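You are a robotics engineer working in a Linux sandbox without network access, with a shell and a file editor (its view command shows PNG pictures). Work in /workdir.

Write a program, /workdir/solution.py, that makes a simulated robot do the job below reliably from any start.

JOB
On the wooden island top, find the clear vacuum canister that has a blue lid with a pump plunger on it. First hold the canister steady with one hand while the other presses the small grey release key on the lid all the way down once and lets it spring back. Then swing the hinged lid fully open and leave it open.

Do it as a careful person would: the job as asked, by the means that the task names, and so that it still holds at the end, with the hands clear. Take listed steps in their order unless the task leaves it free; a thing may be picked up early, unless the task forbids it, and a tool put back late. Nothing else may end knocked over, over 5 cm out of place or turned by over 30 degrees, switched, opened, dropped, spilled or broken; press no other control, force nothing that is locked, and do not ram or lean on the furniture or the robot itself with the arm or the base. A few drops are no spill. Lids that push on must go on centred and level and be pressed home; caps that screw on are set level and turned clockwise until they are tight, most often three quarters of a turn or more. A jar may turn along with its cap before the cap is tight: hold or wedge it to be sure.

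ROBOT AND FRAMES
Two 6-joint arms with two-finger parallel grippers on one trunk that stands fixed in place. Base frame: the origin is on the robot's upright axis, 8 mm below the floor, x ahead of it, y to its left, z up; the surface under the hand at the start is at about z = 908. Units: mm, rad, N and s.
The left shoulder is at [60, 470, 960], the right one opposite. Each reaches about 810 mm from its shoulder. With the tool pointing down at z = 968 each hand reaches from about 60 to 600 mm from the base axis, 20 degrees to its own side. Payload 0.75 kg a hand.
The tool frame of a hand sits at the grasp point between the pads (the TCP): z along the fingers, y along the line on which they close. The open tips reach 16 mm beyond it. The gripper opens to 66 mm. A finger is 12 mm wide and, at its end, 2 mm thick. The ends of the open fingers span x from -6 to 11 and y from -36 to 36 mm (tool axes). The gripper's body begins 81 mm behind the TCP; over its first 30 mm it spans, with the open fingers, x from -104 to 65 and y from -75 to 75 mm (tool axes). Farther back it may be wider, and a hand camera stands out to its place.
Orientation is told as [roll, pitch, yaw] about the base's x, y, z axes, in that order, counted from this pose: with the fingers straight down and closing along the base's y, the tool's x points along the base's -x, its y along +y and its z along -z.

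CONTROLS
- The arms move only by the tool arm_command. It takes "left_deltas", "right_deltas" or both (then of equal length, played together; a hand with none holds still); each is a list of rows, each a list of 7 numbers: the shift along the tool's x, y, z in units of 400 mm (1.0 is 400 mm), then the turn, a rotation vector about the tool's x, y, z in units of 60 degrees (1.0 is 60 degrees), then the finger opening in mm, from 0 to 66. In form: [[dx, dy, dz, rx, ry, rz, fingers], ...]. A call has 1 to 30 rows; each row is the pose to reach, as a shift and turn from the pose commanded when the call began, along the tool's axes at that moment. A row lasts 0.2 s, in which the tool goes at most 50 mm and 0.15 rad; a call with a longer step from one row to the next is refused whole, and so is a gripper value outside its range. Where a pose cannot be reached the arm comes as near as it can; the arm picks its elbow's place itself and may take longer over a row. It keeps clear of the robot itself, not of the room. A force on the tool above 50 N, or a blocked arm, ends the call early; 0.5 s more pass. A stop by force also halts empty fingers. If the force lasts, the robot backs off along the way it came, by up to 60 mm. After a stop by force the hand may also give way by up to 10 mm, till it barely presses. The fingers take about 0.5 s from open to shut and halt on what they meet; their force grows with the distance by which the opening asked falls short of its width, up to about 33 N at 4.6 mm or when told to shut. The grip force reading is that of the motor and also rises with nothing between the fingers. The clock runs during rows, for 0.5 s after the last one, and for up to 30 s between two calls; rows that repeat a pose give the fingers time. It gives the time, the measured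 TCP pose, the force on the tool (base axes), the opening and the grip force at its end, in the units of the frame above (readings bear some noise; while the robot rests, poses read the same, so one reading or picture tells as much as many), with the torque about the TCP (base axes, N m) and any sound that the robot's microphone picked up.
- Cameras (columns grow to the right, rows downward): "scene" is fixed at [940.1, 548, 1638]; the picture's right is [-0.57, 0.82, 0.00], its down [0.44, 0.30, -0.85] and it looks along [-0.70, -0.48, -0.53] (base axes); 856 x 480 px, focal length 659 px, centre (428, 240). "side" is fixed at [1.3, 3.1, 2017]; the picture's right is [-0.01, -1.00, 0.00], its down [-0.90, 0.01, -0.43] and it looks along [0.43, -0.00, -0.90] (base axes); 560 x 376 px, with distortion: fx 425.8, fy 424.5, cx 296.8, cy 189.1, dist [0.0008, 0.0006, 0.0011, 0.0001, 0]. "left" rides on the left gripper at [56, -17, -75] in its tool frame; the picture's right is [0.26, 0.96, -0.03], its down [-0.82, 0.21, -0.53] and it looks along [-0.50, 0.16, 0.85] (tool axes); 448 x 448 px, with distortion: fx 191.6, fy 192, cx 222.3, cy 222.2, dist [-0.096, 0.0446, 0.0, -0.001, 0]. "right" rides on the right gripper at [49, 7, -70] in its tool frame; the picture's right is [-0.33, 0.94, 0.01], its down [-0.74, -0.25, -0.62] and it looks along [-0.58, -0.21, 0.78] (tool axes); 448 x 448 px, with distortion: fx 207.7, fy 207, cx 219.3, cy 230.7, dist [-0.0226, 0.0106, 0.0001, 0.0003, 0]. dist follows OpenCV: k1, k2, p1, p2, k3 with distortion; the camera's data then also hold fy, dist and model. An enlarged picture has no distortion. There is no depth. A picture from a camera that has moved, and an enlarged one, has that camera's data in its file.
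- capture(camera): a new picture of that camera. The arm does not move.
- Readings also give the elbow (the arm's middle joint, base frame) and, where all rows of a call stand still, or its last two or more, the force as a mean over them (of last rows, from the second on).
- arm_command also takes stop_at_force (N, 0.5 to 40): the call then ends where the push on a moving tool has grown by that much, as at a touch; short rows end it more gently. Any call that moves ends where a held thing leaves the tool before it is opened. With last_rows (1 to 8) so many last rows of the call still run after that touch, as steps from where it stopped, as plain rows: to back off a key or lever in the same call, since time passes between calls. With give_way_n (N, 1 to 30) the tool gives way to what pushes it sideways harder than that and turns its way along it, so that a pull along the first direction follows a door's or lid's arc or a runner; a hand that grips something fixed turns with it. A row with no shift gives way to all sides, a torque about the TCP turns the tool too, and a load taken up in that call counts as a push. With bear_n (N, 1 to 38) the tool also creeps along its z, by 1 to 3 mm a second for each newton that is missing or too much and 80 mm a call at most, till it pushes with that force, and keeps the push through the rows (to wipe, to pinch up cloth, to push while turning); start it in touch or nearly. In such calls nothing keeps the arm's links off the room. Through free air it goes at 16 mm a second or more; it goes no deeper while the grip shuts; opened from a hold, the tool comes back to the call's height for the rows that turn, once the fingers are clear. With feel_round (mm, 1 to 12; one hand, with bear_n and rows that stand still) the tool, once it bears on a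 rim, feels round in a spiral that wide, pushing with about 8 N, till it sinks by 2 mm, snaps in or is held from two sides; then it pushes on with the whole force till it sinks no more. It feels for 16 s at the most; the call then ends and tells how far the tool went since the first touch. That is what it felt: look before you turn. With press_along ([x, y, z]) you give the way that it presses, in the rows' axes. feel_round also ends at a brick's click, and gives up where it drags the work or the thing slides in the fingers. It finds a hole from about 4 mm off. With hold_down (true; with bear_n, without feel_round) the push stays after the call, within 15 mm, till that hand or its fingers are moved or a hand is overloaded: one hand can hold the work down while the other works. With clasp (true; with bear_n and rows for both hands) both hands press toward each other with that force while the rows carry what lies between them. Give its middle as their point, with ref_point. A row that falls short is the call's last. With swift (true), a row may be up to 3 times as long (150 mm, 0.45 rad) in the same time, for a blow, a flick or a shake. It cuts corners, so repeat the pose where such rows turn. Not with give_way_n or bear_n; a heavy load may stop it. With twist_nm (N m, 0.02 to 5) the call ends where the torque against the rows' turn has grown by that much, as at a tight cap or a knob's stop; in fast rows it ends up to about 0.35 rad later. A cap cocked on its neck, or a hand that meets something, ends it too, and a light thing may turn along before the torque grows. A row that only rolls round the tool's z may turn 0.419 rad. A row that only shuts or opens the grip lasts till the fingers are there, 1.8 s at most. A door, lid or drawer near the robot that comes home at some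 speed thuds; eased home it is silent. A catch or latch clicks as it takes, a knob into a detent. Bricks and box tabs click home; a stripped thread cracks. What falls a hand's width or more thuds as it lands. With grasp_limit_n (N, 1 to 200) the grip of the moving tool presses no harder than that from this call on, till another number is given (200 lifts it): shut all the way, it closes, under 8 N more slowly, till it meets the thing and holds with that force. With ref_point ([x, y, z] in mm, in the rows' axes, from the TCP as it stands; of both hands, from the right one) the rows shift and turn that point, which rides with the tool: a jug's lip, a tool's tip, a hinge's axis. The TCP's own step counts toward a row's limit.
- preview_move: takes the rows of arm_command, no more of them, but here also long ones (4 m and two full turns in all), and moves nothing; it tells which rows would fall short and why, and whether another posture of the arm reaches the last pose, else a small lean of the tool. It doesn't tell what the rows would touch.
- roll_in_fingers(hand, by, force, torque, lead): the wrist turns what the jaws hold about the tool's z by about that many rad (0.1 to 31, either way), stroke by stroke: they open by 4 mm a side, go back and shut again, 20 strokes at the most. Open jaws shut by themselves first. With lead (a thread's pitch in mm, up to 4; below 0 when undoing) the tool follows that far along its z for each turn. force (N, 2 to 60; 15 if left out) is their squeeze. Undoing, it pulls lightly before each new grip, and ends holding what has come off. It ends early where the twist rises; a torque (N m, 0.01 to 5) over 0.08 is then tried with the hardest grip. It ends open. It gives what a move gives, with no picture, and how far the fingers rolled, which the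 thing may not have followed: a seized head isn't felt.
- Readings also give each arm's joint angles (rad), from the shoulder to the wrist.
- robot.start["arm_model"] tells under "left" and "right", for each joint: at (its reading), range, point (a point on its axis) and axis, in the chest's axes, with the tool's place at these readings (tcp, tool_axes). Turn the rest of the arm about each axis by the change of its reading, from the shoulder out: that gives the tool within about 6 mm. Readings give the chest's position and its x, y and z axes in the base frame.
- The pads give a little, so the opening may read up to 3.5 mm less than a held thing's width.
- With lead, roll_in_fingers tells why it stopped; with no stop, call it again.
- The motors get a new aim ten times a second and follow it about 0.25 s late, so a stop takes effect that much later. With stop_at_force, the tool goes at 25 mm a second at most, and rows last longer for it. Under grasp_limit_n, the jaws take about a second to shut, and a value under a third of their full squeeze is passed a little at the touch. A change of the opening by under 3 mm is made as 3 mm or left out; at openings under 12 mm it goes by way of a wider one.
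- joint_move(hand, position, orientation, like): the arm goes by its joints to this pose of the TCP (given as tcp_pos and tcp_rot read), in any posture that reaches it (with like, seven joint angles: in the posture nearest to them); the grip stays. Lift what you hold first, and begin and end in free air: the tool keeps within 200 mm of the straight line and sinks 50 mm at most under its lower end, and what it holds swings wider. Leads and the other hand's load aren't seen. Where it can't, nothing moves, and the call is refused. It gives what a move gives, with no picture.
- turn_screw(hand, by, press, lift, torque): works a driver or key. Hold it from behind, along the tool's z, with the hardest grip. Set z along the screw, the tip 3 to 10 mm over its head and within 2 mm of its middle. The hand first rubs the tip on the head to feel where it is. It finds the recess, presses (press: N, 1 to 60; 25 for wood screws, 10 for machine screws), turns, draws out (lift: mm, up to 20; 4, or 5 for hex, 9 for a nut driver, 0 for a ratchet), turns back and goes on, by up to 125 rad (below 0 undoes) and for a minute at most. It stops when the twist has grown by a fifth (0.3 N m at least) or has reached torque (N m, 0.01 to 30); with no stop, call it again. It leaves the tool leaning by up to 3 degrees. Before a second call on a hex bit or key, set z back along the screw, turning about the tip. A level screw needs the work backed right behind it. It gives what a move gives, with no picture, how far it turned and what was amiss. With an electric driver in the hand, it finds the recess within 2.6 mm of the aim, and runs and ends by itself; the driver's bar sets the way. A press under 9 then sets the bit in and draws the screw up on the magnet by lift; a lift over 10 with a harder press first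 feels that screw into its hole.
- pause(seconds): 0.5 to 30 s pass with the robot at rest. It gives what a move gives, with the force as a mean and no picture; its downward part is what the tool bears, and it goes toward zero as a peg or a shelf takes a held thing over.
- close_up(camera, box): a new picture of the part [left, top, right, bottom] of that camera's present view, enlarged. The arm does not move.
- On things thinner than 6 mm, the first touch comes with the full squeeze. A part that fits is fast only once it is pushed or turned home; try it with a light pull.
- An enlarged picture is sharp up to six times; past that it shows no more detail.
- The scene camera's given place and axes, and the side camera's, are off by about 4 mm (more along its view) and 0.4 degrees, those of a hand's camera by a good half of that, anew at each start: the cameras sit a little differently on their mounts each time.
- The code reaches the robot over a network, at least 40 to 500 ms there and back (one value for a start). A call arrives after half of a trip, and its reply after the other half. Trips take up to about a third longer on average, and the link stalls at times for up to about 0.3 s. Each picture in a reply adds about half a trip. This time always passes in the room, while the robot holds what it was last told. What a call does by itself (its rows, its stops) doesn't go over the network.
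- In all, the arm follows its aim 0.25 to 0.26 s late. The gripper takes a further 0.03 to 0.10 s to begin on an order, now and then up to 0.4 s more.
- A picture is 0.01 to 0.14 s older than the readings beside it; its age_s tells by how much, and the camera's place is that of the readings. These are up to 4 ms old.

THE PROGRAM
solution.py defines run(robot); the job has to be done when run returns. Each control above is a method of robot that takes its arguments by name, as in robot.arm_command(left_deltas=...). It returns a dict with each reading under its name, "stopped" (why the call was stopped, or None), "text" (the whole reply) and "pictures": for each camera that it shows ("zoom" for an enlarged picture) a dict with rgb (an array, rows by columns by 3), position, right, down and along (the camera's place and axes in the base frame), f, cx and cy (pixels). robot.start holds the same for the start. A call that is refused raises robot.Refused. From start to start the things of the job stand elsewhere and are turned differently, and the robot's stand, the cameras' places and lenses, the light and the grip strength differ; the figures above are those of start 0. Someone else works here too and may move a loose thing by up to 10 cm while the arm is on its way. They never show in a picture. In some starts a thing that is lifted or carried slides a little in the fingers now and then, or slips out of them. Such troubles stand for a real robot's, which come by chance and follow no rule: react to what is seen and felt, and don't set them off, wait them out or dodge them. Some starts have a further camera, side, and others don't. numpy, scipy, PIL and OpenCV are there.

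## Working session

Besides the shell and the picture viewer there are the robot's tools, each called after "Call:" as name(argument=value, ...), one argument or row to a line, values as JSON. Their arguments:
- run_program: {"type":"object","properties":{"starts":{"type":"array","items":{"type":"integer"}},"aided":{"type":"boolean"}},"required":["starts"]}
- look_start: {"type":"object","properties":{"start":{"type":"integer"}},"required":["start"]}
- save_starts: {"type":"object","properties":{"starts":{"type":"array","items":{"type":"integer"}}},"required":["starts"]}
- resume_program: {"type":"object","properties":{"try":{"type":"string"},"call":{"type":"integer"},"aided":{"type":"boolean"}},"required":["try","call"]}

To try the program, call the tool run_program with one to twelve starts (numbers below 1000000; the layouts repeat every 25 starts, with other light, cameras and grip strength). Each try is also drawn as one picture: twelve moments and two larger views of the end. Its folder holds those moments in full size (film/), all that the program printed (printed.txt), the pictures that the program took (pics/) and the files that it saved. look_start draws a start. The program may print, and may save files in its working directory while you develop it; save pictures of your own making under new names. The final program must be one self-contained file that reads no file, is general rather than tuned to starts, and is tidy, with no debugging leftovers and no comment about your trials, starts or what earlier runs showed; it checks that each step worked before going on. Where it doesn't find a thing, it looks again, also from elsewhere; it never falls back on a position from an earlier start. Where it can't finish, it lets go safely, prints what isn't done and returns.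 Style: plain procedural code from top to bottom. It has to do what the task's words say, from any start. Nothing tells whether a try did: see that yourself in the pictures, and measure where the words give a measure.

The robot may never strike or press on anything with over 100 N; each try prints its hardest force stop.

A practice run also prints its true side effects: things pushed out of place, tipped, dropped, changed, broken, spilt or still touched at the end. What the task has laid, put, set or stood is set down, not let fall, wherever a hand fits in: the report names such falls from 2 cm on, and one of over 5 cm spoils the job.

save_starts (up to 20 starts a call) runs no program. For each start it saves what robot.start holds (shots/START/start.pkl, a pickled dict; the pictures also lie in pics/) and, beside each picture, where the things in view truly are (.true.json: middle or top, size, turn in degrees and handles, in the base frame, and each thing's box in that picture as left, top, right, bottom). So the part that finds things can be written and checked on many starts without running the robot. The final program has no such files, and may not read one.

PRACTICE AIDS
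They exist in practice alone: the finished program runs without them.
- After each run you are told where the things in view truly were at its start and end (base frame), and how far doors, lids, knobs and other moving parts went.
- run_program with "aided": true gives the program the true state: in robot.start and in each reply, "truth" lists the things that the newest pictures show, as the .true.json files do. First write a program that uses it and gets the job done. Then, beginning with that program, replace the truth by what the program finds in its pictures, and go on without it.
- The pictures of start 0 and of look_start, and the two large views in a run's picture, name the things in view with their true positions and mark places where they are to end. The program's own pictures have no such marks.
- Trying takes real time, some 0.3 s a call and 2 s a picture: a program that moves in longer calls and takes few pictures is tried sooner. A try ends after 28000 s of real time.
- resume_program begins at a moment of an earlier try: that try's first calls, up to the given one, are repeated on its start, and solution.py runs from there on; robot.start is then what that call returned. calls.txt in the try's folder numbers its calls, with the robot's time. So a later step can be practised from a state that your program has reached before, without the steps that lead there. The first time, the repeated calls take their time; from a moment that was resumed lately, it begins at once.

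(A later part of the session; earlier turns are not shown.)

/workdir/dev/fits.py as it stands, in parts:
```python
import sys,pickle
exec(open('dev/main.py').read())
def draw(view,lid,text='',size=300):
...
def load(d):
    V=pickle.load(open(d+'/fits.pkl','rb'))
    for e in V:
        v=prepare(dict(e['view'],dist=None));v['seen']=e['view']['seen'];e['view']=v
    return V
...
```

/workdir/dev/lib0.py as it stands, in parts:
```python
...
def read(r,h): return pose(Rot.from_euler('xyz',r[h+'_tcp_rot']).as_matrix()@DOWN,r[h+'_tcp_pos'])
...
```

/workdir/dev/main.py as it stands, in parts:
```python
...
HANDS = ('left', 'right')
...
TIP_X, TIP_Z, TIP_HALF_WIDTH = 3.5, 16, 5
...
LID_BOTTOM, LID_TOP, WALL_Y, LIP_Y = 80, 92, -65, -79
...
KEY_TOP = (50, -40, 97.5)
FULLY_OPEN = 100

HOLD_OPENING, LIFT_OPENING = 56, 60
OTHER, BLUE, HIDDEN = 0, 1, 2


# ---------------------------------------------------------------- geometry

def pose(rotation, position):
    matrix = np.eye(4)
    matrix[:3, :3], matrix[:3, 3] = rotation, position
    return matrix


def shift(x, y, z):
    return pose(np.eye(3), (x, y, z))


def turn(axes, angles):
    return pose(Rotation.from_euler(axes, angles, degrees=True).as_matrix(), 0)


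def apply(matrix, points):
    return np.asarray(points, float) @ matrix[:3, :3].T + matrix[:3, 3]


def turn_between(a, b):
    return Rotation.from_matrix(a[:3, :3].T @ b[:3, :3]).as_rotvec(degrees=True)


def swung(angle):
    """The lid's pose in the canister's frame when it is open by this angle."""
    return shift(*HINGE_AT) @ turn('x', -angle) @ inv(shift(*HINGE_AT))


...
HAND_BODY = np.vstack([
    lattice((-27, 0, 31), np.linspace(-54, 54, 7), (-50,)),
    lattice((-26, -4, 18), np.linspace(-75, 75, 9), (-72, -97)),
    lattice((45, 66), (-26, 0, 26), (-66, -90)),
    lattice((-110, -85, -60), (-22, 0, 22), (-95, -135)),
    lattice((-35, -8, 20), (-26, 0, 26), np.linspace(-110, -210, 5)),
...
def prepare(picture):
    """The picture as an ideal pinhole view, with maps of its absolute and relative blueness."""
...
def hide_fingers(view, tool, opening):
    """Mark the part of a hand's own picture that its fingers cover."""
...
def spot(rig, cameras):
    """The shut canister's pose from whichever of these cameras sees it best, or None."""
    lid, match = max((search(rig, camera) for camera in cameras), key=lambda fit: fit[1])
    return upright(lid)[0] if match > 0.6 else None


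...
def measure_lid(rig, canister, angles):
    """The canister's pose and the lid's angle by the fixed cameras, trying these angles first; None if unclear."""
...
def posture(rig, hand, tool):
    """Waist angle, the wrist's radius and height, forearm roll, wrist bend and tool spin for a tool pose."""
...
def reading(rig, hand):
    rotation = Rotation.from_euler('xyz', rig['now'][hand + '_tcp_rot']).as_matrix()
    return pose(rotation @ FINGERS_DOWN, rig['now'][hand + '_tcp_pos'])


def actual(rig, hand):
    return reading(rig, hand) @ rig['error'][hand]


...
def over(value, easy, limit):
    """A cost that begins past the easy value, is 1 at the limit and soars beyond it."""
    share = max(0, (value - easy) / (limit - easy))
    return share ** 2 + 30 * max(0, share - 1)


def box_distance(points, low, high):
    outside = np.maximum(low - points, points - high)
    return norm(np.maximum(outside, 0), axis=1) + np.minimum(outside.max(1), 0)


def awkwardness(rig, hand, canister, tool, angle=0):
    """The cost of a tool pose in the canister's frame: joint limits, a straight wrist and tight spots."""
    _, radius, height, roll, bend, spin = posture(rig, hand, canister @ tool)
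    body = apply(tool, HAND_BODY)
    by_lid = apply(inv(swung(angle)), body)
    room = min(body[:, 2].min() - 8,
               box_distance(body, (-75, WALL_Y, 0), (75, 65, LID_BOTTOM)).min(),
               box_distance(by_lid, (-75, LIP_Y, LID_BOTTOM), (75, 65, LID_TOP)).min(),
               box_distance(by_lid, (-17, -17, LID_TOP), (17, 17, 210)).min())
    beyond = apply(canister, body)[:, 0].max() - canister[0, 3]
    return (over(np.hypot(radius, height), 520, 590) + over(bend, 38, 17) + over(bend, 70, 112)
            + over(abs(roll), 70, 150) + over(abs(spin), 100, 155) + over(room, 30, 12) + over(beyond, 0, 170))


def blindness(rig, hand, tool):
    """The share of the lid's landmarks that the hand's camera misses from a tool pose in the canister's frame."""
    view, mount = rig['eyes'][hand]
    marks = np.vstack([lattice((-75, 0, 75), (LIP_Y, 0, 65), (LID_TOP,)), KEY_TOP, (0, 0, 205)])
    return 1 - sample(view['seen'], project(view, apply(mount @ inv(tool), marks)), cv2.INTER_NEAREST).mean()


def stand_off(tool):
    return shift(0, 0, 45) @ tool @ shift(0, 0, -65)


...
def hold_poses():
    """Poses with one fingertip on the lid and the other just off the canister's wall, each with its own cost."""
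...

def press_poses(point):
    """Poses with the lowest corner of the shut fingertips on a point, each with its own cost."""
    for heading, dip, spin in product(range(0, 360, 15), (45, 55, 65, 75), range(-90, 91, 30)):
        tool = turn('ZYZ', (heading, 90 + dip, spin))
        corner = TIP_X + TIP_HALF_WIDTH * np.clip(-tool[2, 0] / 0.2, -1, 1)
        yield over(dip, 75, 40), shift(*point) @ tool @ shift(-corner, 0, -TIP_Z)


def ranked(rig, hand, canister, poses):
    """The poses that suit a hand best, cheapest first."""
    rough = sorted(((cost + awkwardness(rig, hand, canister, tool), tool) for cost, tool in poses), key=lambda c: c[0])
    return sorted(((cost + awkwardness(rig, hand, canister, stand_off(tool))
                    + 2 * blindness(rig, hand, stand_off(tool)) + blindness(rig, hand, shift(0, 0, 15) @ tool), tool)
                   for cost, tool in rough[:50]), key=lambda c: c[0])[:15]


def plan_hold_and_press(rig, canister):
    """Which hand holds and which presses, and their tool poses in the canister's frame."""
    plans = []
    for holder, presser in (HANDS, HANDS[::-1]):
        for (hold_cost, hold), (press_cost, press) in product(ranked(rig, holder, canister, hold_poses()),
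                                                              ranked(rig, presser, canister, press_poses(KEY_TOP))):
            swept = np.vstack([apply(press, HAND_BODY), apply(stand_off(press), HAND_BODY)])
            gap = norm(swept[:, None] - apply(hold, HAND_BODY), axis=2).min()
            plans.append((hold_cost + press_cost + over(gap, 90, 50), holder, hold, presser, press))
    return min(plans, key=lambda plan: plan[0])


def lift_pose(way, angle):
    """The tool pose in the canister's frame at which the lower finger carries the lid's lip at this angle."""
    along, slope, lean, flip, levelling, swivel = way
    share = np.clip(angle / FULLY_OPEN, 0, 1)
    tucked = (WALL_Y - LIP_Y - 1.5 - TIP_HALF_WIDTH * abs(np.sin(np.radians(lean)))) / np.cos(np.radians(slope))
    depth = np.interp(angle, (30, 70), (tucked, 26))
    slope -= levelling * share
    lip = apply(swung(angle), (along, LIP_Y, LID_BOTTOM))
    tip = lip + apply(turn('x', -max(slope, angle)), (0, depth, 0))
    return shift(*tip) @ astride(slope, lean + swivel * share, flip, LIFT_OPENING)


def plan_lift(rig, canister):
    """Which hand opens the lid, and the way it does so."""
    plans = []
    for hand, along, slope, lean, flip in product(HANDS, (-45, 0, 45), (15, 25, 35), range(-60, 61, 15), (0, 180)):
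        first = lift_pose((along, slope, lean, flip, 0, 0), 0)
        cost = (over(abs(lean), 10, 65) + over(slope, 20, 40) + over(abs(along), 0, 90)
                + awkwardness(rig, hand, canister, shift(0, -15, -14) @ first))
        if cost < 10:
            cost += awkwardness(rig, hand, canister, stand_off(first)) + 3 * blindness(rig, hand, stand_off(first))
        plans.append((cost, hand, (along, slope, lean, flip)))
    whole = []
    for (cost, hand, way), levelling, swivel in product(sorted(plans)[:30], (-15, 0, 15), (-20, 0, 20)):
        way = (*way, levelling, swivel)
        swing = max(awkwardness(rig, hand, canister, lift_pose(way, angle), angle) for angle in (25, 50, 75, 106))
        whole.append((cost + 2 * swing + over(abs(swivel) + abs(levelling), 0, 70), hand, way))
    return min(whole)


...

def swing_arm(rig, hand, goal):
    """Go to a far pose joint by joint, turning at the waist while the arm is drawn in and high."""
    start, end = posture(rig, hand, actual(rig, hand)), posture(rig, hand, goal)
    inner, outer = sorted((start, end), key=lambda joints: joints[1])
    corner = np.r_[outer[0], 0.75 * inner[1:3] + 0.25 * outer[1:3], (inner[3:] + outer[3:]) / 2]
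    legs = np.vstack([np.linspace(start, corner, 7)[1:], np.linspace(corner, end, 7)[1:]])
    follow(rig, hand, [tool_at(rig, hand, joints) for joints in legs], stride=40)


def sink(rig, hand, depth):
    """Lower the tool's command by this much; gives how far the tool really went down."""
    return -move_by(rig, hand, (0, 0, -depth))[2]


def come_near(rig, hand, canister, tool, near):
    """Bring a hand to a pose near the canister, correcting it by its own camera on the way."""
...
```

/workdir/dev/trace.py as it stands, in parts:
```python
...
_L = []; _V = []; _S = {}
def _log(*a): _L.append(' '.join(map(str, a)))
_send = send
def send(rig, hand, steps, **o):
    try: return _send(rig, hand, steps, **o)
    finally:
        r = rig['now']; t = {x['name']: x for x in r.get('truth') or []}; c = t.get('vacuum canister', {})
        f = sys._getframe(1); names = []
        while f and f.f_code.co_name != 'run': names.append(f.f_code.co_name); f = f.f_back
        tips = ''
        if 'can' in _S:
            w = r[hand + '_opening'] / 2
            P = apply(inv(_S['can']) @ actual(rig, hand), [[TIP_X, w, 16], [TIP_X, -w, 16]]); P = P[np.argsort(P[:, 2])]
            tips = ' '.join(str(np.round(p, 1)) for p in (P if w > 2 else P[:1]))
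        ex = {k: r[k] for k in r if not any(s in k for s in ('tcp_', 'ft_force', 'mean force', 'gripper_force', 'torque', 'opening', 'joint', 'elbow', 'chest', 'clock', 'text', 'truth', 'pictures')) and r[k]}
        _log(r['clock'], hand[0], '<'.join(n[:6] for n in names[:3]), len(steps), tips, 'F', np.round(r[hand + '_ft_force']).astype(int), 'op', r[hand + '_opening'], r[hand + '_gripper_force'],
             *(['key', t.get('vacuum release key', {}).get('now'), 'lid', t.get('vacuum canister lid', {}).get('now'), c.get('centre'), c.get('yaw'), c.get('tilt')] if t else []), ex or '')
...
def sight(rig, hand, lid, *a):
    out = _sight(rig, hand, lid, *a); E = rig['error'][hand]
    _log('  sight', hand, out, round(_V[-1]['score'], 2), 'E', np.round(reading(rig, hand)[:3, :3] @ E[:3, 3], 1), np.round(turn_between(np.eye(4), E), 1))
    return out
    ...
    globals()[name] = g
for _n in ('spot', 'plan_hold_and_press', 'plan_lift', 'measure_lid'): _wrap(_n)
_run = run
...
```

```bash
cd /workdir && cp dev/main.py dev/main_v1.py && python3 - <<'E'
s=open('dev/main.py').read()
s=s.replace('''HOLD_OPENING, LIFT_OPENING = 56, 60
''','''HOLD_OPENING, WIDE = 56, 66
RUN_UP = 38
MOST_FORCE = 42
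''').replace("FULLY_OPEN = 100\n","AJAR, FULLY_OPEN = 1.3, 100\n").replace('LIFT_OPENING','WIDE')
a=s.index('def awkwardness('); b=s.index('def blindness(')
s=s[:a]+'''def crowding(tool, angle=0):
    """The cost of the hand's nearness to the table and the canister, for a tool pose in the canister's frame."""
    body = apply(tool, HAND_BODY)
    by_lid = apply(inv(swung(angle)), body)
    return over(min(body[:, 2].min() - 8,
                    box_distance(body, (-75, WALL_Y, 0), (75, 65, LID_BOTTOM)).min(),
                    box_distance(by_lid, (-75, LIP_Y, LID_BOTTOM), (75, 65, LID_TOP)).min(),
                    box_distance(by_lid, (-17, -17, LID_TOP), (17, 17, 210)).min()), 30, 12)


def awkwardness(rig, hand, canister, tool, angle=0):
    """The cost of a tool pose in the canister's frame: joint limits, a straight wrist and tight spots."""
    _, radius, height, roll, bend, spin = posture(rig, hand, canister @ tool)
    beyond = apply(canister @ tool, HAND_BODY)[:, 0].max() - canister[0, 3]
    return (over(np.hypot(radius, height), 520, 590) + over(bend, 38, 17) + over(bend, 70, 112)
            + over(abs(roll), 70, 150) + over(abs(spin), 100, 155) + crowding(tool, angle) + over(beyond, 0, 170))


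'''+s[b:]
a=s.index('def press_poses('); b=s.index('def ranked(')
s=s[:a]+'''def fingertip_on(point):
    """Poses with the lowest corner of the shut fingertips on a point, each with its own cost."""
    for heading, dip, spin in product(range(0, 360, 15), (35, 45, 55, 65, 75), range(-90, 91, 30)):
        tool = turn('ZYZ', (heading, 90 + dip, spin))
        corner = TIP_X + TIP_HALF_WIDTH * np.clip(-tool[2, 0] / 0.2, -1, 1)
        yield 1.3 * over(dip, 75, 35), shift(*point) @ tool @ shift(-corner, 0, -TIP_Z)


def pin_poses():
    """Poses that bear on the lid beside its hinge and leave it room to rise, each with its own cost."""
    for along in (-48, 48):
        for cost, tool in fingertip_on((along, 54, LID_TOP)):
            yield cost + crowding(tool, 25), tool


def lift_ways():
    """The ways to set the lower finger under the lid's lip, each with its own cost."""
    for along, slope, lean, flip in product((-45, 0, 45), (15, 25, 35), range(-60, 61, 15), (0, 180)):
        yield over(abs(lean), 10, 65) + over(slope, 20, 40) + over(abs(along), 0, 90), (along, slope, lean, flip, 0, 0)


'''+s[s.index('def lift_pose('):s.index('def plan_lift(')]+'''def lip_poses():
    """Poses under the shut lid's lip with room for a run-up, each with its own cost."""
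    for cost, way in lift_ways():
        yield cost + crowding(shift(0, 0, -RUN_UP) @ lift_pose(way, 0)), lift_pose(way, 0)


'''+s[b:]
a=s.index('def plan_hold_and_press(')
s=s[:a]+'''def plan_pair(rig, canister, holding_poses, working_poses):
    """Which hand holds and which works, and their tool poses in the canister's frame."""
    plans = []
    for holder, worker in (HANDS, HANDS[::-1]):
        for (hold_cost, hold), (work_cost, work) in product(ranked(rig, holder, canister, holding_poses),
                                                            ranked(rig, worker, canister, working_poses)):
            swept = np.vstack([apply(work, HAND_BODY), apply(stand_off(work), HAND_BODY)])
            gap = norm(swept[:, None] - apply(hold, HAND_BODY), axis=2).min()
            plans.append((hold_cost + work_cost + over(gap, 90, 50), holder, hold, worker, work))
    return min(plans, key=lambda plan: plan[0])


def plan_lift(rig, canister, angle):
    """Which hand swings the lid open from this angle, and the way it does so."""
    plans = []
    for hand, (cost, way) in product(HANDS, lift_ways()):
        first = lift_pose(way, angle)
        cost += awkwardness(rig, hand, canister, shift(0, -15, -14) @ first, angle)
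        if cost < 10:
            cost += (awkwardness(rig, hand, canister, stand_off(first), angle)
                     + 3 * blindness(rig, hand, inv(swung(angle)) @ stand_off(first)))
        plans.append((cost, hand, way))
    whole = []
    for (cost, hand, way), levelling, swivel in product(sorted(plans)[:30], (-15, 0, 15), (-20, 0, 20)):
        way = (*way[:4], levelling, swivel)
        swing = max(awkwardness(rig, hand, canister, lift_pose(way, later), later) for later in (25, 50, 75, 106))
        whole.append((cost + 2 * swing + over(abs(swivel) + abs(levelling), 0, 70), hand, way))
    return min(whole)


# ---------------------------------------------------------------- moving

def send(rig, hand, steps, grasp_limit_n=200, swift=False):
    """One arm call. The steps are poses relative to the tool's present one."""
    rows = [[*map(float, step[:3, 3] / 400), *map(float, turn_between(np.eye(4), step) / 60), rig['opening'][hand]]
            for step in steps]
    rig['now'] = rig['robot'].arm_command(**{hand + '_deltas': rows}, grasp_limit_n=grasp_limit_n, swift=swift)
    rig['clicked'] |= 'click' in str(rig['now'].get('heard'))


def follow(rig, hand, waypoints, stride=30):
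    """Take the tool through true poses, in straight lines."""
    path = [reading(rig, hand)]
    for waypoint in waypoints:
        start, goal = path[-1], waypoint @ inv(rig['error'][hand])
        travel, twist = goal[:3, 3] - start[:3, 3], turn_between(start, goal)
        count = int(max(norm(travel) / stride, norm(twist) / 7.5)) + 1
        path += [pose(start[:3, :3] @ Rotation.from_rotvec(twist * share, degrees=True).as_matrix(),
                      start[:3, 3] + travel * share) for share in np.arange(1, count + 1) / count]
    for first in range(0, len(path) - 1, 30):
        send(rig, hand, [inv(path[first]) @ step for step in path[first + 1:first + 31]])


def move_by(rig, hand, travel):
    """Shift the tool's command along the base axes; gives how far the tool really went."""
    before = reading(rig, hand)
    count = min(int(norm(travel) / 4) + 1, 10)
    send(rig, hand, [inv(before) @ shift(*np.multiply(travel, row / count)) @ before for row in range(1, count + 1)])
    return reading(rig, hand)[:3, 3] - before[:3, 3]


def miss(rig, hand, goal):
    return goal[:3, 3] - actual(rig, hand)[:3, 3]


def settle(rig, hand, goal, sideways=2, upward=4):
    """Go to a true pose and correct for the soft joints till the tool is there."""
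    follow(rig, hand, [goal], stride=15)
    for _ in range(10):
        off = miss(rig, hand, goal)
        if norm(off[:2]) < sideways and abs(off[2]) < upward:
            break
        move_by(rig, hand, off)


def rise(rig, hand, height, step):
    """Raise the command in steps till the tool itself has risen by this much."""
    for _ in range(120 // step):
        height -= move_by(rig, hand, (0, 0, step))[2]
        if height < 0:
            break


def touch_down(rig, hand, goal):
    """Lower a hand onto a true pose till it bears lightly on what is there."""
    rig['bearing'].add(hand)
    lag = 0
    for _ in range(30):
        off = miss(rig, hand, goal)
        if lag > 4 or off[2] > 7:
            break
        went = move_by(rig, hand, (*off[:2] * (lag < 1.5), -3))
        lag = max(0, lag + 3 + went[2]) if miss(rig, hand, goal)[2] > -7 else 0
    require(lag > 4, f'the {hand} hand felt nothing where the lid should be')


def bear_down(rig, hand, depth, till_click=False):
    """Press harder by lowering the command up to this far; gives how far it was lowered."""
    lowered = 0
    while lowered < depth and norm(rig['now'][hand + '_ft_force']) < MOST_FORCE and not (till_click and rig['clicked']):
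        move_by(rig, hand, (0, 0, -4))
        lowered += 4
    return lowered


'''+s[s.index('def swing_arm('):s.index('def sink(')]+'''def come_near(rig, hand, opening, lid, tool, near):
    """Bring a hand to a pose near its working pose, correcting it by its own camera on the way."""
    rig['opening'][hand] = opening
    rig['out'].append(hand)
    swing_arm(rig, hand, stand_off(tool))
    settle(rig, hand, stand_off(tool), 8, 12)
    for _ in range(2):
        require(sight(rig, hand, lid), f'the {hand} hand does not see the lid where it was')
        settle(rig, hand, near)


def clear_hands(rig):
    """Let go and take the hands back to where they started, the last one out first."""
    while rig['out']:
        hand = rig['out'].pop()
        if hand in rig['bearing']:
            rig['bearing'].remove(hand)
            rise(rig, hand, 8, 20)
        back = actual(rig, hand) @ shift(0, 0, -30)
        follow(rig, hand, [back, shift(0, 0, 45) @ back @ shift(0, 0, -35)], stride=20)
        swing_arm(rig, hand, rig['home'][hand] @ rig['error'][hand])


# ---------------------------------------------------------------- the job

def take_hold(rig, hand, canister, tool):
    """Bear on the lid with one finger and close the other on the canister's wall."""
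    come_near(rig, hand, HOLD_OPENING, canister, tool, shift(0, 0, 14) @ tool)
    touch_down(rig, hand, tool)
    bear_down(rig, hand, 8)
    rig['opening'][hand] = 0
    send(rig, hand, [np.eye(4)] * 8, grasp_limit_n=9)
    rig['opening'][hand] = WIDE
    require(rig['now'][hand + '_opening'] > 20, f'the {hand} hand has no hold of the canister')


def press_key(rig, hand, canister, tool):
    """Press the key down to its stop. It clicks half way, so the push is doubled from there."""
    come_near(rig, hand, 0, canister, tool, shift(0, 0, 18) @ tool)
    rig['clicked'] = False
    touch_down(rig, hand, tool)
    depth = bear_down(rig, hand, 70, till_click=True)
    require(rig['clicked'], 'the release key did not click')
    rig['released'] = True
    bear_down(rig, hand, depth + 16)


def release(rig, canister):
    _, holder, hold, presser, press = plan_pair(rig, canister, list(hold_poses()), list(fingertip_on(KEY_TOP)))
    take_hold(rig, holder, canister, canister @ hold)
    press_key(rig, presser, canister, canister @ press)


def reach_under_lip(rig, hand, canister, angle, tool):
    """Set the lower finger a little under the pose, in the canister's frame, at which it carries the lip."""
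    gap = shift(*apply(turn('x', -angle), (0, 0, -14)))
    come_near(rig, hand, WIDE, canister @ swung(angle), canister @ tool, canister @ shift(0, -30, -5) @ tool)
    settle(rig, hand, canister @ shift(0, -8, 0) @ gap @ tool)


def unlatch(rig, canister):
    _, holder, pin, hand, tool = plan_pair(rig, canister, list(pin_poses()), list(lip_poses()))
    come_near(rig, holder, 0, canister, canister @ pin, canister @ shift(0, 0, 18) @ pin)
    touch_down(rig, holder, canister @ pin)
    bear_down(rig, holder, 52)
    reach_under_lip(rig, hand, canister, 0, tool)
    for kick in (0, 70, 100, 125, 149):
        settle(rig, hand, canister @ shift(0, 0, -RUN_UP if kick else -12) @ tool, 1.5)
        _log('stroke', kick)
        if kick:
            rise(rig, hand, 2, 4)
            before = reading(rig, hand)
            send(rig, hand, [inv(before) @ shift(0, 0, z) @ before for z in (kick, 72 - 0.3 * kick)], swift=True)
        else:
            rise(rig, hand, miss(rig, hand, canister @ tool)[2] + 10, 5)
        _log('result', kick, _L[-1])
        if [t for t in rig['now']['truth'] if t['name'] == 'vacuum canister lid'][0]['now'] > 2: break
    settle(rig, hand, canister @ shift(0, 0, -12) @ tool, 4)


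def swing_open(rig, canister, angle):
    _, hand, way = plan_lift(rig, canister, angle)
    reach_under_lip(rig, hand, canister, angle, lift_pose(way, angle))
    settle(rig, hand, canister @ lift_pose(way, angle - 3), 1.5)
    for wider in np.linspace(angle, FULLY_OPEN + 4, int((FULLY_OPEN - angle) / 4) + 3):
        follow(rig, hand, [canister @ lift_pose(way, wider)], stride=8)
    settle(rig, hand, canister @ lift_pose(way, 85), 10, 10)


def set_up(robot):
    """What the program keeps track of: the newest readings, and each hand's aim, error and fixed data."""
    start = robot.start
    rig = {'robot': robot, 'now': start, 'clicked': False, 'released': False, 'out': [], 'bearing': set(),
           'fixed': [camera for camera in ('scene', 'side') if camera in start['pictures']],
           'opening': {}, 'error': {}, 'shoulder': {}, 'home': {}, 'eyes': {}}
    for hand in HANDS:
        rig['opening'][hand], rig['error'][hand], rig['home'][hand] = WIDE, np.eye(4), reading(rig, hand)
        rig['shoulder'][hand] = np.add(start['chest position'], start['arm_model'][hand]['point'][1])
        view = prepare(start['pictures'][hand])
        hide_fingers(view, reading(rig, hand), 30)
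        rig['eyes'][hand] = view, reading(rig, hand)
    return rig


def run(robot):
    rig = set_up(robot)
    canister = spot(rig, rig['fixed'])
    measure_lid(rig, canister, (0,))
    unlatch(rig, canister)
    clear_hands(rig)
    measure_lid(rig, canister, (0,))
'''
s=s.replace('''# ---------------------------------------------------------------- geometry
''','''def require(condition, trouble):
    if not condition:
        raise RuntimeError(trouble)


# ---------------------------------------------------------------- geometry
''')
open('dev/main.py','w').write(s)
t=open('dev/trace.py').read().replace('plan_hold_and_press','plan_pair').replace("def send(rig, hand, steps, **o)","def send(rig, hand, steps, **o)")
open('dev/trace.py','w').write(t)
E
cat > dev/tplan.py <<'E'
import json,pickle,time,types,sys
from multiprocessing import Pool
exec(open('dev/main.py').read())
np.set_printoptions(suppress=True,linewidth=200)
I=lambda a:','.join(str(int(round(x))) for x in a)
def one(i):
    s=pickle.load(open(f'shots/{i}/start.pkl','rb'))
    c=[t for t in json.load(open(f'shots/{i}/pics/000_side.true.json'))['things'] if t['name']=='vacuum canister'][0]
    rig=set_up(types.SimpleNamespace(start=s));C=shift(*(np.array(c['centre'])-[0,0,40]))@turn('z',c['yaw'])
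    t=time.time();cost,ho,H,pr,P=plan_pair(rig,C,list(hold_poses()),list(fingertip_on(KEY_TOP)));c2,pi,N,li,T=plan_pair(rig,C,list(pin_poses()),list(lip_poses()));cl,l2,way=plan_lift(rig,C,2.6)
    d=lambda h,T:(lambda q:I([np.hypot(*q[1:3]),q[4],-np.degrees(np.arcsin(T[2,2])),np.degrees(np.arctan2(T[0,2],T[1,2]))]))(posture(rig,h,C@T))
    return f"{i} {I([*C[:2,3],c['yaw']])} H {cost:.1f}{ho[0]} | pin {c2:.1f}{pi[0]} x{N[0,3]:.0f} {d(pi,N)} lip x{T[0,3]:.0f} {d(li,T)} | L {cl:.1f}{l2[0]} {time.time()-t:.0f}s"
if __name__=='__main__':
    for l in Pool(4).map(one,range(25)): print(l)
E
OMP_NUM_THREADS=1 python3 dev/tplan.py; cat dev/main.py dev/trace.py > solution.py
```

```text
0 474,55,-157 H 2.0r | pin 2.0r x52 505,40,45,-135 lip x-4 397,33,25,0 | L 1.7l 6s
1 442,-52,-169 H 1.7r | pin 2.2r x52 402,27,45,-135 lip x-4 459,36,25,0 | L 2.7l 6s
2 516,55,-121 H 2.5l | pin 3.5r x58 540,44,35,-105 lip x8 425,39,24,-16 | L 1.8r 5s
3 481,16,-117 H 2.2l | pin 3.7r x53 516,42,45,-90 lip x4 421,30,25,0 | L 1.4r 6s
4 500,36,-174 H 1.5r | pin 2.1r x52 491,32,45,-135 lip x1 434,35,24,-16 | L 1.5l 6s
5 501,32,-32 H 2.4l | pin 2.4l x-52 491,50,45,135 lip x8 467,35,24,-16 | L 1.9l 5s
6 466,83,-159 H 2.2r | pin 2.3r x55 503,32,45,-120 lip x-4 377,38,25,0 | L 1.4l 6s
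7 470,-106,154 H 2.4r | pin 3.1r x52 399,37,45,-135 lip x50 499,41,21,-32 | L 2.8l 6s
8 474,-54,171 H 1.8r | pin 2.6r x55 430,38,45,-120 lip x46 463,41,24,-16 | L 1.8l 6s
9 436,-33,-29 H 2.1l | pin 2.5l x-55 470,39,45,135 lip x8 390,40,24,-16 | L 1.4r 6s
10 515,23,-161 H 2.0r | pin 2.1r x51 524,52,45,-150 lip x-4 453,38,25,0 | L 2.2l 6s
11 478,18,-55 H 2.4l | pin 3.1l x-55 517,59,45,120 lip x-8 460,42,24,16 | L 1.7l 6s
12 475,-59,25 H 4.9l | pin 2.9l x-51 512,41,45,150 lip x-50 420,56,21,32 | L 1.9r 5s
13 449,-8,11 H 3.9l | pin 2.6l x-55 450,34,45,135 lip x-46 416,48,24,16 | L 1.6r 7s
14 396,74,46 H 4.5r | pin 4.3l x-51 427,54,45,150 lip x-54 454,41,24,51 | L 3.3r 6s
15 476,-13,-25 H 2.5l | pin 2.3l x-55 480,40,45,135 lip x4 414,26,25,0 | L 2.2r 6s
16 453,112,158 H 1.2r | pin 3.0r x51 539,44,45,-150 lip x50 371,57,21,-32 | L 1.7l 3s
17 448,14,-5 H 3.1l | pin 2.4l x-51 433,32,45,150 lip x-42 427,43,25,0 | L 1.8r 6s
18 529,207,13 H 29.4r | pin 4.1l x-51 379,31,45,150 lip x-50 577,26,21,32 | L 4.1l 7s
19 530,14,-138 H 3.2l | pin 3.2r x55 534,50,45,-120 lip x-53 455,33,24,16 | L 3.5l 6s
20 460,-18,-50 H 1.9l | pin 2.5l x-55 505,50,45,120 lip x-8 407,35,24,16 | L 1.3l 6s
21 451,-51,21 H 4.2l | pin 3.0l x-52 509,50,45,135 lip x-50 389,49,21,32 | L 2.0r 6s
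22 500,-73,-139 H 2.7l | pin 2.5r x55 466,47,45,-120 lip x53 490,30,24,-16 | L 1.2r 6s
23 523,35,-159 H 2.1r | pin 2.0r x52 524,44,45,-135 lip x-4 452,37,25,0 | L 2.6l 6s
24 485,-60,179 H 2.0r | pin 2.6r x44 454,43,55,-150 lip x46 455,31,24,-16 | L 2.9l 5s
```

Call:
run_program(
  starts=[0,8,13,1,4,6,7,9],
  aided=true,
)

```text
start 0: the program ran to its end; ended at 103 s after 89 calls; force stops 1, the hardest at 50 N; side effects: vacuum box lid was not taken as far as it goes; picture: runs/016_start0/film.png
truly, at the start (base frame, mm): vacuum canister middle [474.0, 55.0, 948.0], turned -157.0 degrees; vacuum release key middle [412.0, 73.0, 1003.0], slid to -0.0 (shut 0.0, open 3.0); vacuum canister lid middle [471.0, 61.0, 996.0], turned to -0.0 degrees (shut 0.0, open 100.0); kitchen scale tare button middle [543.0, -463.0, 927.0], slid to -0.0 (shut 0.0, open 2.0); green shaker lid middle [596.0, -209.0, 1099.0], turned -92.0 degrees; kitchen scale middle [631.0, -410.0, 917.0], turned -92.0 degrees; orange half middle [568.0, -694.0, 926.0], turned -92.0 degrees; island right drawer middle [455.0, -420.0, 765.0], slid to 0.0 (shut 0.0, open 300.0); green shaker bottle middle [596.0, -209.0, 990.0], turned -92.0 degrees; juice glass middle [676.0, -577.0, 951.0], turned -92.0 degrees
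truly, at the end (base frame, mm): vacuum canister middle [446.0, 98.0, 948.0], turned -155.0 degrees; vacuum release key middle [383.0, 113.0, 1008.0], slid to -0.0 (shut 0.0, open 3.0); vacuum canister lid middle [443.0, 103.0, 999.0], turned to 2.6 degrees (shut 0.0, open 100.0); kitchen scale tare button middle [543.0, -463.0, 927.0], slid to -0.0 (shut 0.0, open 2.0); green shaker lid middle [596.0, -209.0, 1099.0], turned -92.0 degrees; vacuum pump plunger middle [447.0, 94.0, 1098.0], slid to -0.0 (shut 0.0, open 40.0); kitchen scale middle [631.0, -410.0, 917.0], turned -92.0 degrees; orange half middle [568.0, -694.0, 926.0], turned -92.0 degrees; island right drawer middle [455.0, -420.0, 765.0], slid to 0.0 (shut 0.0, open 300.0); green shaker bottle middle [596.0, -209.0, 990.0], turned -92.0 degrees; juice glass middle [676.0, -577.0, 951.0], turned -92.0 degrees
truly, parts that move: vacuum release key slides from 0 (shut) to 3 (open) mm: -0 at the start, -0 to -0 on the way, -0 at the end; vacuum canister lid turns from 0 (shut) to 100 (open) degrees: -0 at the start, -0 to 13 on the way, 2.6 at the end; kitchen scale tare button slides from 0 (shut) to 2 (open) mm: -0 at the start, -0 to -0 on the way, -0 at the end; island right drawer slides from 0 (shut) to 300 (open) mm: 0 at the start, 0 to 0 on the way, 0 at the end; vacuum pump plunger slides from 0 (shut) to 40 (open) mm: -0 at the start, -0 to -0 on the way, -0 at the end; island left drawer slides from 0 (shut) to 300 (open) mm: 0 at the start, 0 to 0 on the way, 0 at the end

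start 8: the program ran to its end; ended at 185 s after 137 calls; force stops 1, the hardest at 50 N; side effects: vacuum box lid was not taken as far as it goes; picture: runs/016_start8/film.png
truly, at the start (base frame, mm): vacuum canister middle [474.0, -54.0, 933.0], turned 171.0 degrees; vacuum release key middle [431.0, -6.0, 988.0], slid to -0.0 (shut 0.0, open 3.0); vacuum canister lid middle [475.0, -48.0, 981.0], turned to -0.0 degrees (shut 0.0, open 100.0); green shaker lid middle [694.0, -409.0, 1084.0], turned -87.0 degrees; green shaker bottle middle [694.0, -409.0, 975.0], turned -87.0 degrees
truly, at the end (base frame, mm): vacuum canister middle [478.0, -61.0, 933.0], turned 168.0 degrees; vacuum release key middle [438.0, -12.0, 992.0], slid to -0.0 (shut 0.0, open 3.0); vacuum canister lid middle [480.0, -55.0, 984.0], turned to 2.6 degrees (shut 0.0, open 100.0); green shaker lid middle [694.0, -409.0, 1084.0], turned -87.0 degrees; green shaker bottle middle [694.0, -409.0, 975.0], turned -87.0 degrees
truly, parts that move: vacuum release key slides from 0 (shut) to 3 (open) mm: -0 at the start, -0 to 0.5 on the way, -0 at the end; vacuum canister lid turns from 0 (shut) to 100 (open) degrees: -0 at the start, -0 to 3.2 on the way, 2.6 at the end; vacuum pump plunger slides from 0 (shut) to 40 (open) mm: -0 at the start, -0 to -0 on the way, -0 at the end; island left drawer slides from 0 (shut) to 300 (open) mm: 0 at the start, 0 to 0 on the way, 0 at the end

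start 13: the program ran to its end; ended at 116 s after 81 calls; force stops 0; side effects: vacuum box lid was not taken as far as it goes; picture: runs/016_start13/film.png
truly, at the start (base frame, mm): vacuum canister middle [449.0, -8.0, 934.0], turned 11.0 degrees; vacuum release key middle [506.0, -38.0, 989.0], slid to -0.0 (shut 0.0, open 3.0); vacuum canister lid middle [451.0, -14.0, 982.0], turned to -0.0 degrees (shut 0.0, open 100.0); kitchen scale tare button middle [619.0, -448.0, 913.0], slid to -0.0 (shut 0.0, open 2.0)
truly, at the end (base frame, mm): vacuum canister middle [449.0, -4.0, 934.0], turned 10.0 degrees; vacuum release key middle [505.0, -34.0, 994.0], slid to -0.0 (shut 0.0, open 3.0); vacuum canister lid middle [450.0, -10.0, 985.0], turned to 2.6 degrees (shut 0.0, open 100.0); kitchen scale tare button middle [619.0, -448.0, 913.0], slid to -0.0 (shut 0.0, open 2.0)
truly, parts that move: vacuum release key slides from 0 (shut) to 3 (open) mm: -0 at the start, -0 to -0 on the way, -0 at the end; vacuum canister lid turns from 0 (shut) to 100 (open) degrees: -0 at the start, -0 to 6.6 on the way, 2.6 at the end; kitchen scale tare button slides from 0 (shut) to 2 (open) mm: -0 at the start, -0 to -0 on the way, -0 at the end; vacuum pump plunger slides from 0 (shut) to 40 (open) mm: -0 at the start, -0 to -0 on the way, -0 at the end; island left drawer slides from 0 (shut) to 300 (open) mm: 0 at the start, 0 to 0 on the way, 0 at the end; island right drawer slides from 0 (shut) to 300 (open) mm: 0 at the start, 0 to 0 on the way, 0 at the end

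start 1: the program ran to its end; ended at 123 s after 89 calls; force stops 0; side effects: vacuum box lid was not taken as far as it goes; picture: runs/016_start1/film.png
truly, at the start (base frame, mm): vacuum canister middle [442.0, -52.0, 943.0], turned -169.0 degrees; vacuum release key middle [385.0, -23.0, 998.0], slid to -0.0 (shut 0.0, open 3.0); vacuum canister lid middle [441.0, -46.0, 991.0], turned to -0.0 degrees (shut 0.0, open 100.0); kitchen scale tare button middle [519.0, -520.0, 922.0], slid to -0.0 (shut 0.0, open 2.0); green shaker lid middle [588.0, -286.0, 1095.0], turned -120.0 degrees; green shaker bottle middle [588.0, -286.0, 986.0], turned -120.0 degrees; kitchen scale middle [611.0, -475.0, 912.0], turned -96.0 degrees; island right drawer middle [434.0, -471.0, 760.0], slid to 0.0 (shut 0.0, open 300.0); orange half middle [526.0, -752.0, 921.0], turned -96.0 degrees; juice glass middle [643.0, -644.0, 946.0], turned -96.0 degrees; vacuum pump plunger middle [442.0, -52.0, 1090.0], slid to -0.0 (shut 0.0, open 40.0)
truly, at the end (base frame, mm): vacuum canister middle [441.0, -52.0, 943.0], turned -168.0 degrees; vacuum release key middle [384.0, -23.0, 1003.0], slid to -0.0 (shut 0.0, open 3.0); vacuum canister lid middle [440.0, -46.0, 994.0], turned to 2.5 degrees (shut 0.0, open 100.0); kitchen scale tare button middle [519.0, -520.0, 922.0], slid to -0.0 (shut 0.0, open 2.0); green shaker lid middle [588.0, -286.0, 1095.0], turned -120.0 degrees; green shaker bottle middle [588.0, -286.0, 986.0], turned -120.0 degrees; kitchen scale middle [611.0, -475.0, 912.0], turned -96.0 degrees; island right drawer middle [434.0, -471.0, 760.0], slid to 0.0 (shut 0.0, open 300.0); orange half middle [526.0, -752.0, 921.0], turned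 -96.0 degrees; juice glass middle [643.0, -644.0, 946.0], turned -96.0 degrees; vacuum pump plunger middle [442.0, -56.0, 1093.0], slid to -0.0 (shut 0.0, open 40.0)
truly, parts that move: vacuum release key slides from 0 (shut) to 3 (open) mm: -0 at the start, -0 to -0 on the way, -0 at the end; vacuum canister lid turns from 0 (shut) to 100 (open) degrees: -0 at the start, -0 to 6 on the way, 2.5 at the end; kitchen scale tare button slides from 0 (shut) to 2 (open) mm: -0 at the start, -0 to -0 on the way, -0 at the end; island right drawer slides from 0 (shut) to 300 (open) mm: 0 at the start, 0 to 0 on the way, 0 at the end; vacuum pump plunger slides from 0 (shut) to 40 (open) mm: -0 at the start, -0 to -0 on the way, -0 at the end; island left drawer slides from 0 (shut) to 300 (open) mm: 0 at the start, 0 to 0 on the way, 0 at the end

start 4: the program ran to its end; ended at 99 s after 76 calls; force stops 0; side effects: vacuum box lid was not taken as far as it goes; picture: runs/016_start4/film.png
truly, at the start (base frame, mm): vacuum canister middle [500.0, 36.0, 940.0], turned -174.0 degrees; vacuum release key middle [446.0, 71.0, 995.0], slid to -0.0 (shut 0.0, open 3.0); vacuum canister lid middle [499.0, 42.0, 988.0], turned to -0.0 degrees (shut 0.0, open 100.0); green shaker lid middle [660.0, -326.0, 1091.0], turned -84.0 degrees; green shaker bottle middle [660.0, -326.0, 982.0], turned -84.0 degrees; kitchen scale tare button middle [639.0, -584.0, 919.0], slid to -0.0 (shut 0.0, open 2.0)
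truly, at the end (base frame, mm): vacuum canister middle [502.0, 34.0, 940.0], turned -175.0 degrees; vacuum release key middle [449.0, 70.0, 995.0], slid to -0.0 (shut 0.0, open 3.0); vacuum canister lid middle [502.0, 41.0, 988.0], turned to -0.0 degrees (shut 0.0, open 100.0); green shaker lid middle [660.0, -326.0, 1091.0], turned -84.0 degrees; green shaker bottle middle [660.0, -326.0, 982.0], turned -84.0 degrees; kitchen scale tare button middle [639.0, -584.0, 919.0], slid to -0.0 (shut 0.0, open 2.0)
truly, parts that move: vacuum release key slides from 0 (shut) to 3 (open) mm: -0 at the start, -0 to -0 on the way, -0 at the end; vacuum canister lid turns from 0 (shut) to 100 (open) degrees: -0 at the start, -0 to 6.4 on the way, -0 at the end; kitchen scale tare button slides from 0 (shut) to 2 (open) mm: -0 at the start, -0 to -0 on the way, -0 at the end; vacuum pump plunger slides from 0 (shut) to 40 (open) mm: -0 at the start, -0 to -0 on the way, -0 at the end; island left drawer slides from 0 (shut) to 300 (open) mm: 0 at the start, 0 to 0 on the way, 0 at the end

start 6: the program ran to its end; ended at 103 s after 96 calls; force stops 0; side effects: vacuum box lid was not taken as far as it goes; picture: runs/016_start6/film.png
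truly, at the start (base frame, mm): vacuum canister middle [466.0, 83.0, 931.0], turned -159.0 degrees; vacuum release key middle [405.0, 103.0, 986.0], slid to -0.0 (shut 0.0, open 3.0); vacuum canister lid middle [464.0, 89.0, 979.0], turned to -0.0 degrees (shut 0.0, open 100.0); green shaker lid middle [658.0, -333.0, 1083.0], turned -85.0 degrees; green shaker bottle middle [658.0, -333.0, 974.0], turned -85.0 degrees; vacuum pump plunger middle [466.0, 83.0, 1078.0], slid to -0.0 (shut 0.0, open 40.0); kitchen scale tare button middle [633.0, -591.0, 910.0], slid to -0.0 (shut 0.0, open 2.0)
truly, at the end (base frame, mm): vacuum canister middle [477.0, 78.0, 931.0], turned -166.0 degrees; vacuum release key middle [419.0, 105.0, 991.0], slid to -0.0 (shut 0.0, open 3.0); vacuum canister lid middle [476.0, 84.0, 982.0], turned to 2.5 degrees (shut 0.0, open 100.0); green shaker lid middle [658.0, -333.0, 1083.0], turned -85.0 degrees; green shaker bottle middle [658.0, -333.0, 974.0], turned -85.0 degrees; kitchen scale tare button middle [633.0, -591.0, 910.0], slid to -0.0 (shut 0.0, open 2.0); vacuum pump plunger middle [478.0, 74.0, 1081.0], slid to -0.0 (shut 0.0, open 40.0)
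truly, parts that move: vacuum release key slides from 0 (shut) to 3 (open) mm: -0 at the start, -0 to -0 on the way, -0 at the end; vacuum canister lid turns from 0 (shut) to 100 (open) degrees: -0 at the start, -0 to 8.9 on the way, 2.5 at the end; vacuum pump plunger slides from 0 (shut) to 40 (open) mm: -0 at the start, -0 to -0 on the way, -0 at the end; kitchen scale tare button slides from 0 (shut) to 2 (open) mm: -0 at the start, -0 to -0 on the way, -0 at the end; island left drawer slides from 0 (shut) to 300 (open) mm: 0 at the start, 0 to 0 on the way, 0 at the end

start 7: the program ran to its end; ended at 99 s after 78 calls; force stops 1, the hardest at 50 N; side effects: vacuum box lid was not taken as far as it goes; picture: runs/016_start7/film.png
truly, at the start (base frame, mm): vacuum canister middle [470.0, -106.0, 935.0], turned 154.0 degrees; vacuum release key middle [443.0, -48.0, 990.0], slid to -0.0 (shut 0.0, open 3.0); vacuum canister lid middle [472.0, -101.0, 983.0], turned to -0.0 degrees (shut 0.0, open 100.0); green shaker lid middle [580.0, -508.0, 1086.0], turned -96.0 degrees; green shaker bottle middle [580.0, -508.0, 977.0], turned -96.0 degrees; powder scoop middle [594.0, -370.0, 902.0], turned -91.0 degrees; vacuum pump plunger middle [470.0, -106.0, 1082.0], slid to -0.0 (shut 0.0, open 40.0); kitchen scale tare button middle [507.0, -756.0, 914.0], slid to -0.0 (shut 0.0, open 2.0); protein tub lid middle [708.0, -537.0, 1010.0], turned -96.0 degrees
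truly, at the end (base frame, mm): vacuum canister middle [471.0, -108.0, 935.0], turned 153.0 degrees; vacuum release key middle [445.0, -49.0, 990.0], slid to -0.0 (shut 0.0, open 3.0); vacuum canister lid middle [474.0, -102.0, 983.0], turned to -0.0 degrees (shut 0.0, open 100.0); green shaker lid middle [580.0, -508.0, 1086.0], turned -96.0 degrees; green shaker bottle middle [580.0, -508.0, 977.0], turned -96.0 degrees; powder scoop middle [594.0, -370.0, 902.0], turned -91.0 degrees; vacuum pump plunger middle [471.0, -108.0, 1082.0], slid to -0.0 (shut 0.0, open 40.0); kitchen scale tare button middle [507.0, -756.0, 914.0], slid to -0.0 (shut 0.0, open 2.0); protein tub lid middle [708.0, -537.0, 1010.0], turned -96.0 degrees
truly, parts that move: vacuum release key slides from 0 (shut) to 3 (open) mm: -0 at the start, -0 to -0 on the way, -0 at the end; vacuum canister lid turns from 0 (shut) to 100 (open) degrees: -0 at the start, -0 to 5.5 on the way, -0 at the end; vacuum pump plunger slides from 0 (shut) to 40 (open) mm: -0 at the start, -0 to -0 on the way, -0 at the end; kitchen scale tare button slides from 0 (shut) to 2 (open) mm: -0 at the start, -0 to -0 on the way, -0 at the end; island left drawer slides from 0 (shut) to 300 (open) mm: 0 at the start, 0 to 0 on the way, 0 at the end

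start 9: the program ran to its end; ended at 92 s after 69 calls; force stops 0; side effects: vacuum box lid was not taken as far as it goes; picture: runs/016_start9/film.png
truly, at the start (base frame, mm): vacuum canister middle [436.0, -33.0, 939.0], turned -29.0 degrees; vacuum release key middle [460.0, -92.0, 994.0], slid to -0.0 (shut 0.0, open 3.0); vacuum canister lid middle [433.0, -38.0, 987.0], turned to -0.0 degrees (shut 0.0, open 100.0); green shaker lid middle [692.0, -602.0, 1090.0], turned -88.0 degrees; green shaker bottle middle [692.0, -602.0, 981.0], turned -88.0 degrees
truly, at the end (base frame, mm): vacuum canister middle [436.0, -33.0, 939.0], turned -28.0 degrees; vacuum release key middle [461.0, -91.0, 994.0], slid to -0.0 (shut 0.0, open 3.0); vacuum canister lid middle [433.0, -38.0, 987.0], turned to -0.0 degrees (shut 0.0, open 100.0); green shaker lid middle [692.0, -602.0, 1090.0], turned -88.0 degrees; green shaker bottle middle [692.0, -602.0, 981.0], turned -88.0 degrees
truly, parts that move: vacuum release key slides from 0 (shut) to 3 (open) mm: -0 at the start, -0 to -0 on the way, -0 at the end; vacuum canister lid turns from 0 (shut) to 100 (open) degrees: -0 at the start, -0 to 3.9 on the way, -0 at the end; vacuum pump plunger slides from 0 (shut) to 40 (open) mm: -0 at the start, -0 to -0 on the way, -0 at the end; island left drawer slides from 0 (shut) to 300 (open) mm: 0 at the start, 0 to 0 on the way, 0 at the end
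```

```bash
cd /workdir && for d in runs/016*; do echo $d; grep -E "result|measure" $d/trace.txt | cut -c1-190 | sed -E 's/result //; s/ [0-9.]+ [lr] [a-z_<]* [0-9]+ / /; s/key -0.0//; s/\] \[[^]]*\] F/] F/; s/## measure_lid \[\(array//' ; done
```

```text
runs/016_start0
([465.5,  58.3, 914.4]), -156.7), -0.21] [0.94, 0.99]
0 [  0.8 -66.7 104.9] F [  1  -3 -14] op 65.9 0.0  lid 13.0 [472.0, 59.0, 948.0] -156.0 0 
80.2 l move_b<settle<unlatc 3 [ -2.8 -59.9  76.4] F [-4  3 -1] op 65.1 0.0  lid 2.5 [476.0, 56.0, 948.0] -157.0 0 {'stopped': 'stopped in row 3 (left hand): the f
([454.9,  96.6, 917.9]), -154.8), 1.74] [0.89, 0.12]
runs/016_start1
([454.8, -56.6, 920.7]), -168.3), -1.06] [0.89, 0.86]
0 [  1.2 -67.5  84.5] F [  0  -1 -17] op 66.0 0.3  lid 5.7 [441.0, -52.0, 943.0] -168.0 0 
([436.3, -52.8, 919.8]), -168.3), 1.9] [0.88, 0.97]
runs/016_start13
([441.3, -11.6, 907.2]), 10.6), -0.04] [0.74, 0.97]
94.0 r move_b<rise<unlatc 2 [-46.8 -69.9  87.3] F [3 1 5] op 66.0 0.0  lid 6.6 [449.0, -5.0, 934.0] 10.0 0 {'stopped': 'stopped in row 2 (right hand): the arm was
0 [-46.8 -69.9  87.3] F [3 1 5] op 66.0 0.0  lid 6.6 [449.0, -5.0, 934.0] 10.0 0 {'stopped': 'stopped in row 2 (right hand): th
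([440.8,  -7. , 907.7]), 9.8), 2.5] [0.77, 0.96]
runs/016_start4
([498.8,  39.8, 916.8]), -173.7), -0.4] [0.95, 0.99]
0 [  0.1 -68.7  89.6] F [  2  -2 -16] op 66.0 0.3  lid 6.4 [501.0, 38.0, 940.0] -174.0 0 
([501.3,  38. , 916.8]), -175.0), -0.35] [0.96, 0.99]
runs/016_start6
([463. ,  82.3, 907.8]), -159.2), -0.4] [0.94, 0.98]
0 [  5.6 -62.3  87.5] F [  4  -6 -25] op 65.9 0.4  lid 0.1 [467.0, 80.0, 936.0] -159.0 5 
70 [  8.4 -65.   80.8] F [  7  -4 -12] op 65.9 0.1  lid 0.1 [473.0, 80.0, 933.0] -163.0 1 
100 [  2.6 -64.6  99.4] F [ 4 -1  3] op 65.9 0.1  lid 8.9 [478.0, 79.0, 931.0] -166.0 0 
([473.7,  77.5, 908. ]), -166.0), 2.36] [0.93, 0.97]
runs/016_start7
([ 462.4, -106.2,  914.8]), 153.6), -0.14] [0.96, 0.97]
0 [ 45.9 -68.4  87.5] F [  8  -8 -26] op 66.0 0.1  lid 5.5 [469.0, -106.0, 935.0] 154.0 0 
77.1 l move_b<settle<unlatc 4 [ 39.  -71.6  77.7] F [-5  3  0] op 66.0 0.1  lid 1.4 [471.0, -108.0, 935.0] 153.0 0 {'stopped': 'stopped in row 3 (left hand): the 
([ 463.7, -107.3,  914.9]), 152.5), -0.16] [0.97, 0.98]
runs/016_start8
([469.6, -47.7, 905. ]), 170.5), -0.32] [0.94, 0.98]
0 [ 44.3 -69.7  85.3] F [  6  -4 -26] op 65.9 0.2  lid 0.0 [473.0, -54.0, 935.0] 171.0 2 
70 [ 47.1 -66.4  78.9] F [  9  -6 -12] op 65.9 0.2  lid 0.0 [475.0, -57.0, 933.0] 169.0 1 
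100 [ 47.  -63.5  83.5] F [ 6  0 -5] op 65.9 0.0  lid 0.0 [475.0, -59.0, 935.0] 169.0 2 
125 [ 44.6 -71.8  78.1] F [ 9 -4 -5] op 65.9 0.4  lid 0.0 [475.0, -53.0, 933.0] 170.0 0 
149 [ 48.5 -60.6  84.2] F [ 7 -1 -1] op 65.9 0.0  lid 3.2 [473.0, -57.0, 933.0] 171.0 0 
160.0 l move_b<settle<unlatc 4 [ 41.9 -61.4  79.8] F [-1  0  1] op 64.7 0.0  lid 2.5 [478.0, -61.0, 933.0] 168.0 0 {'stopped': 'stopped in row 4 (left hand): the 
([474. , -54.9, 904.5]), 168.0), 2.51] [0.93, 0.99]
runs/016_start9
([427.4, -33.2, 910.8]), -28.5), -0.55] [0.95, 0.98]
0 [ -0.6 -66.5  87.5] F [  7   7 -16] op 66.0 0.0  lid 3.9 [435.0, -33.0, 939.0] -29.0 0 
([427.7, -33.3, 910.8]), -28.2), -0.54] [0.94, 0.97]
```

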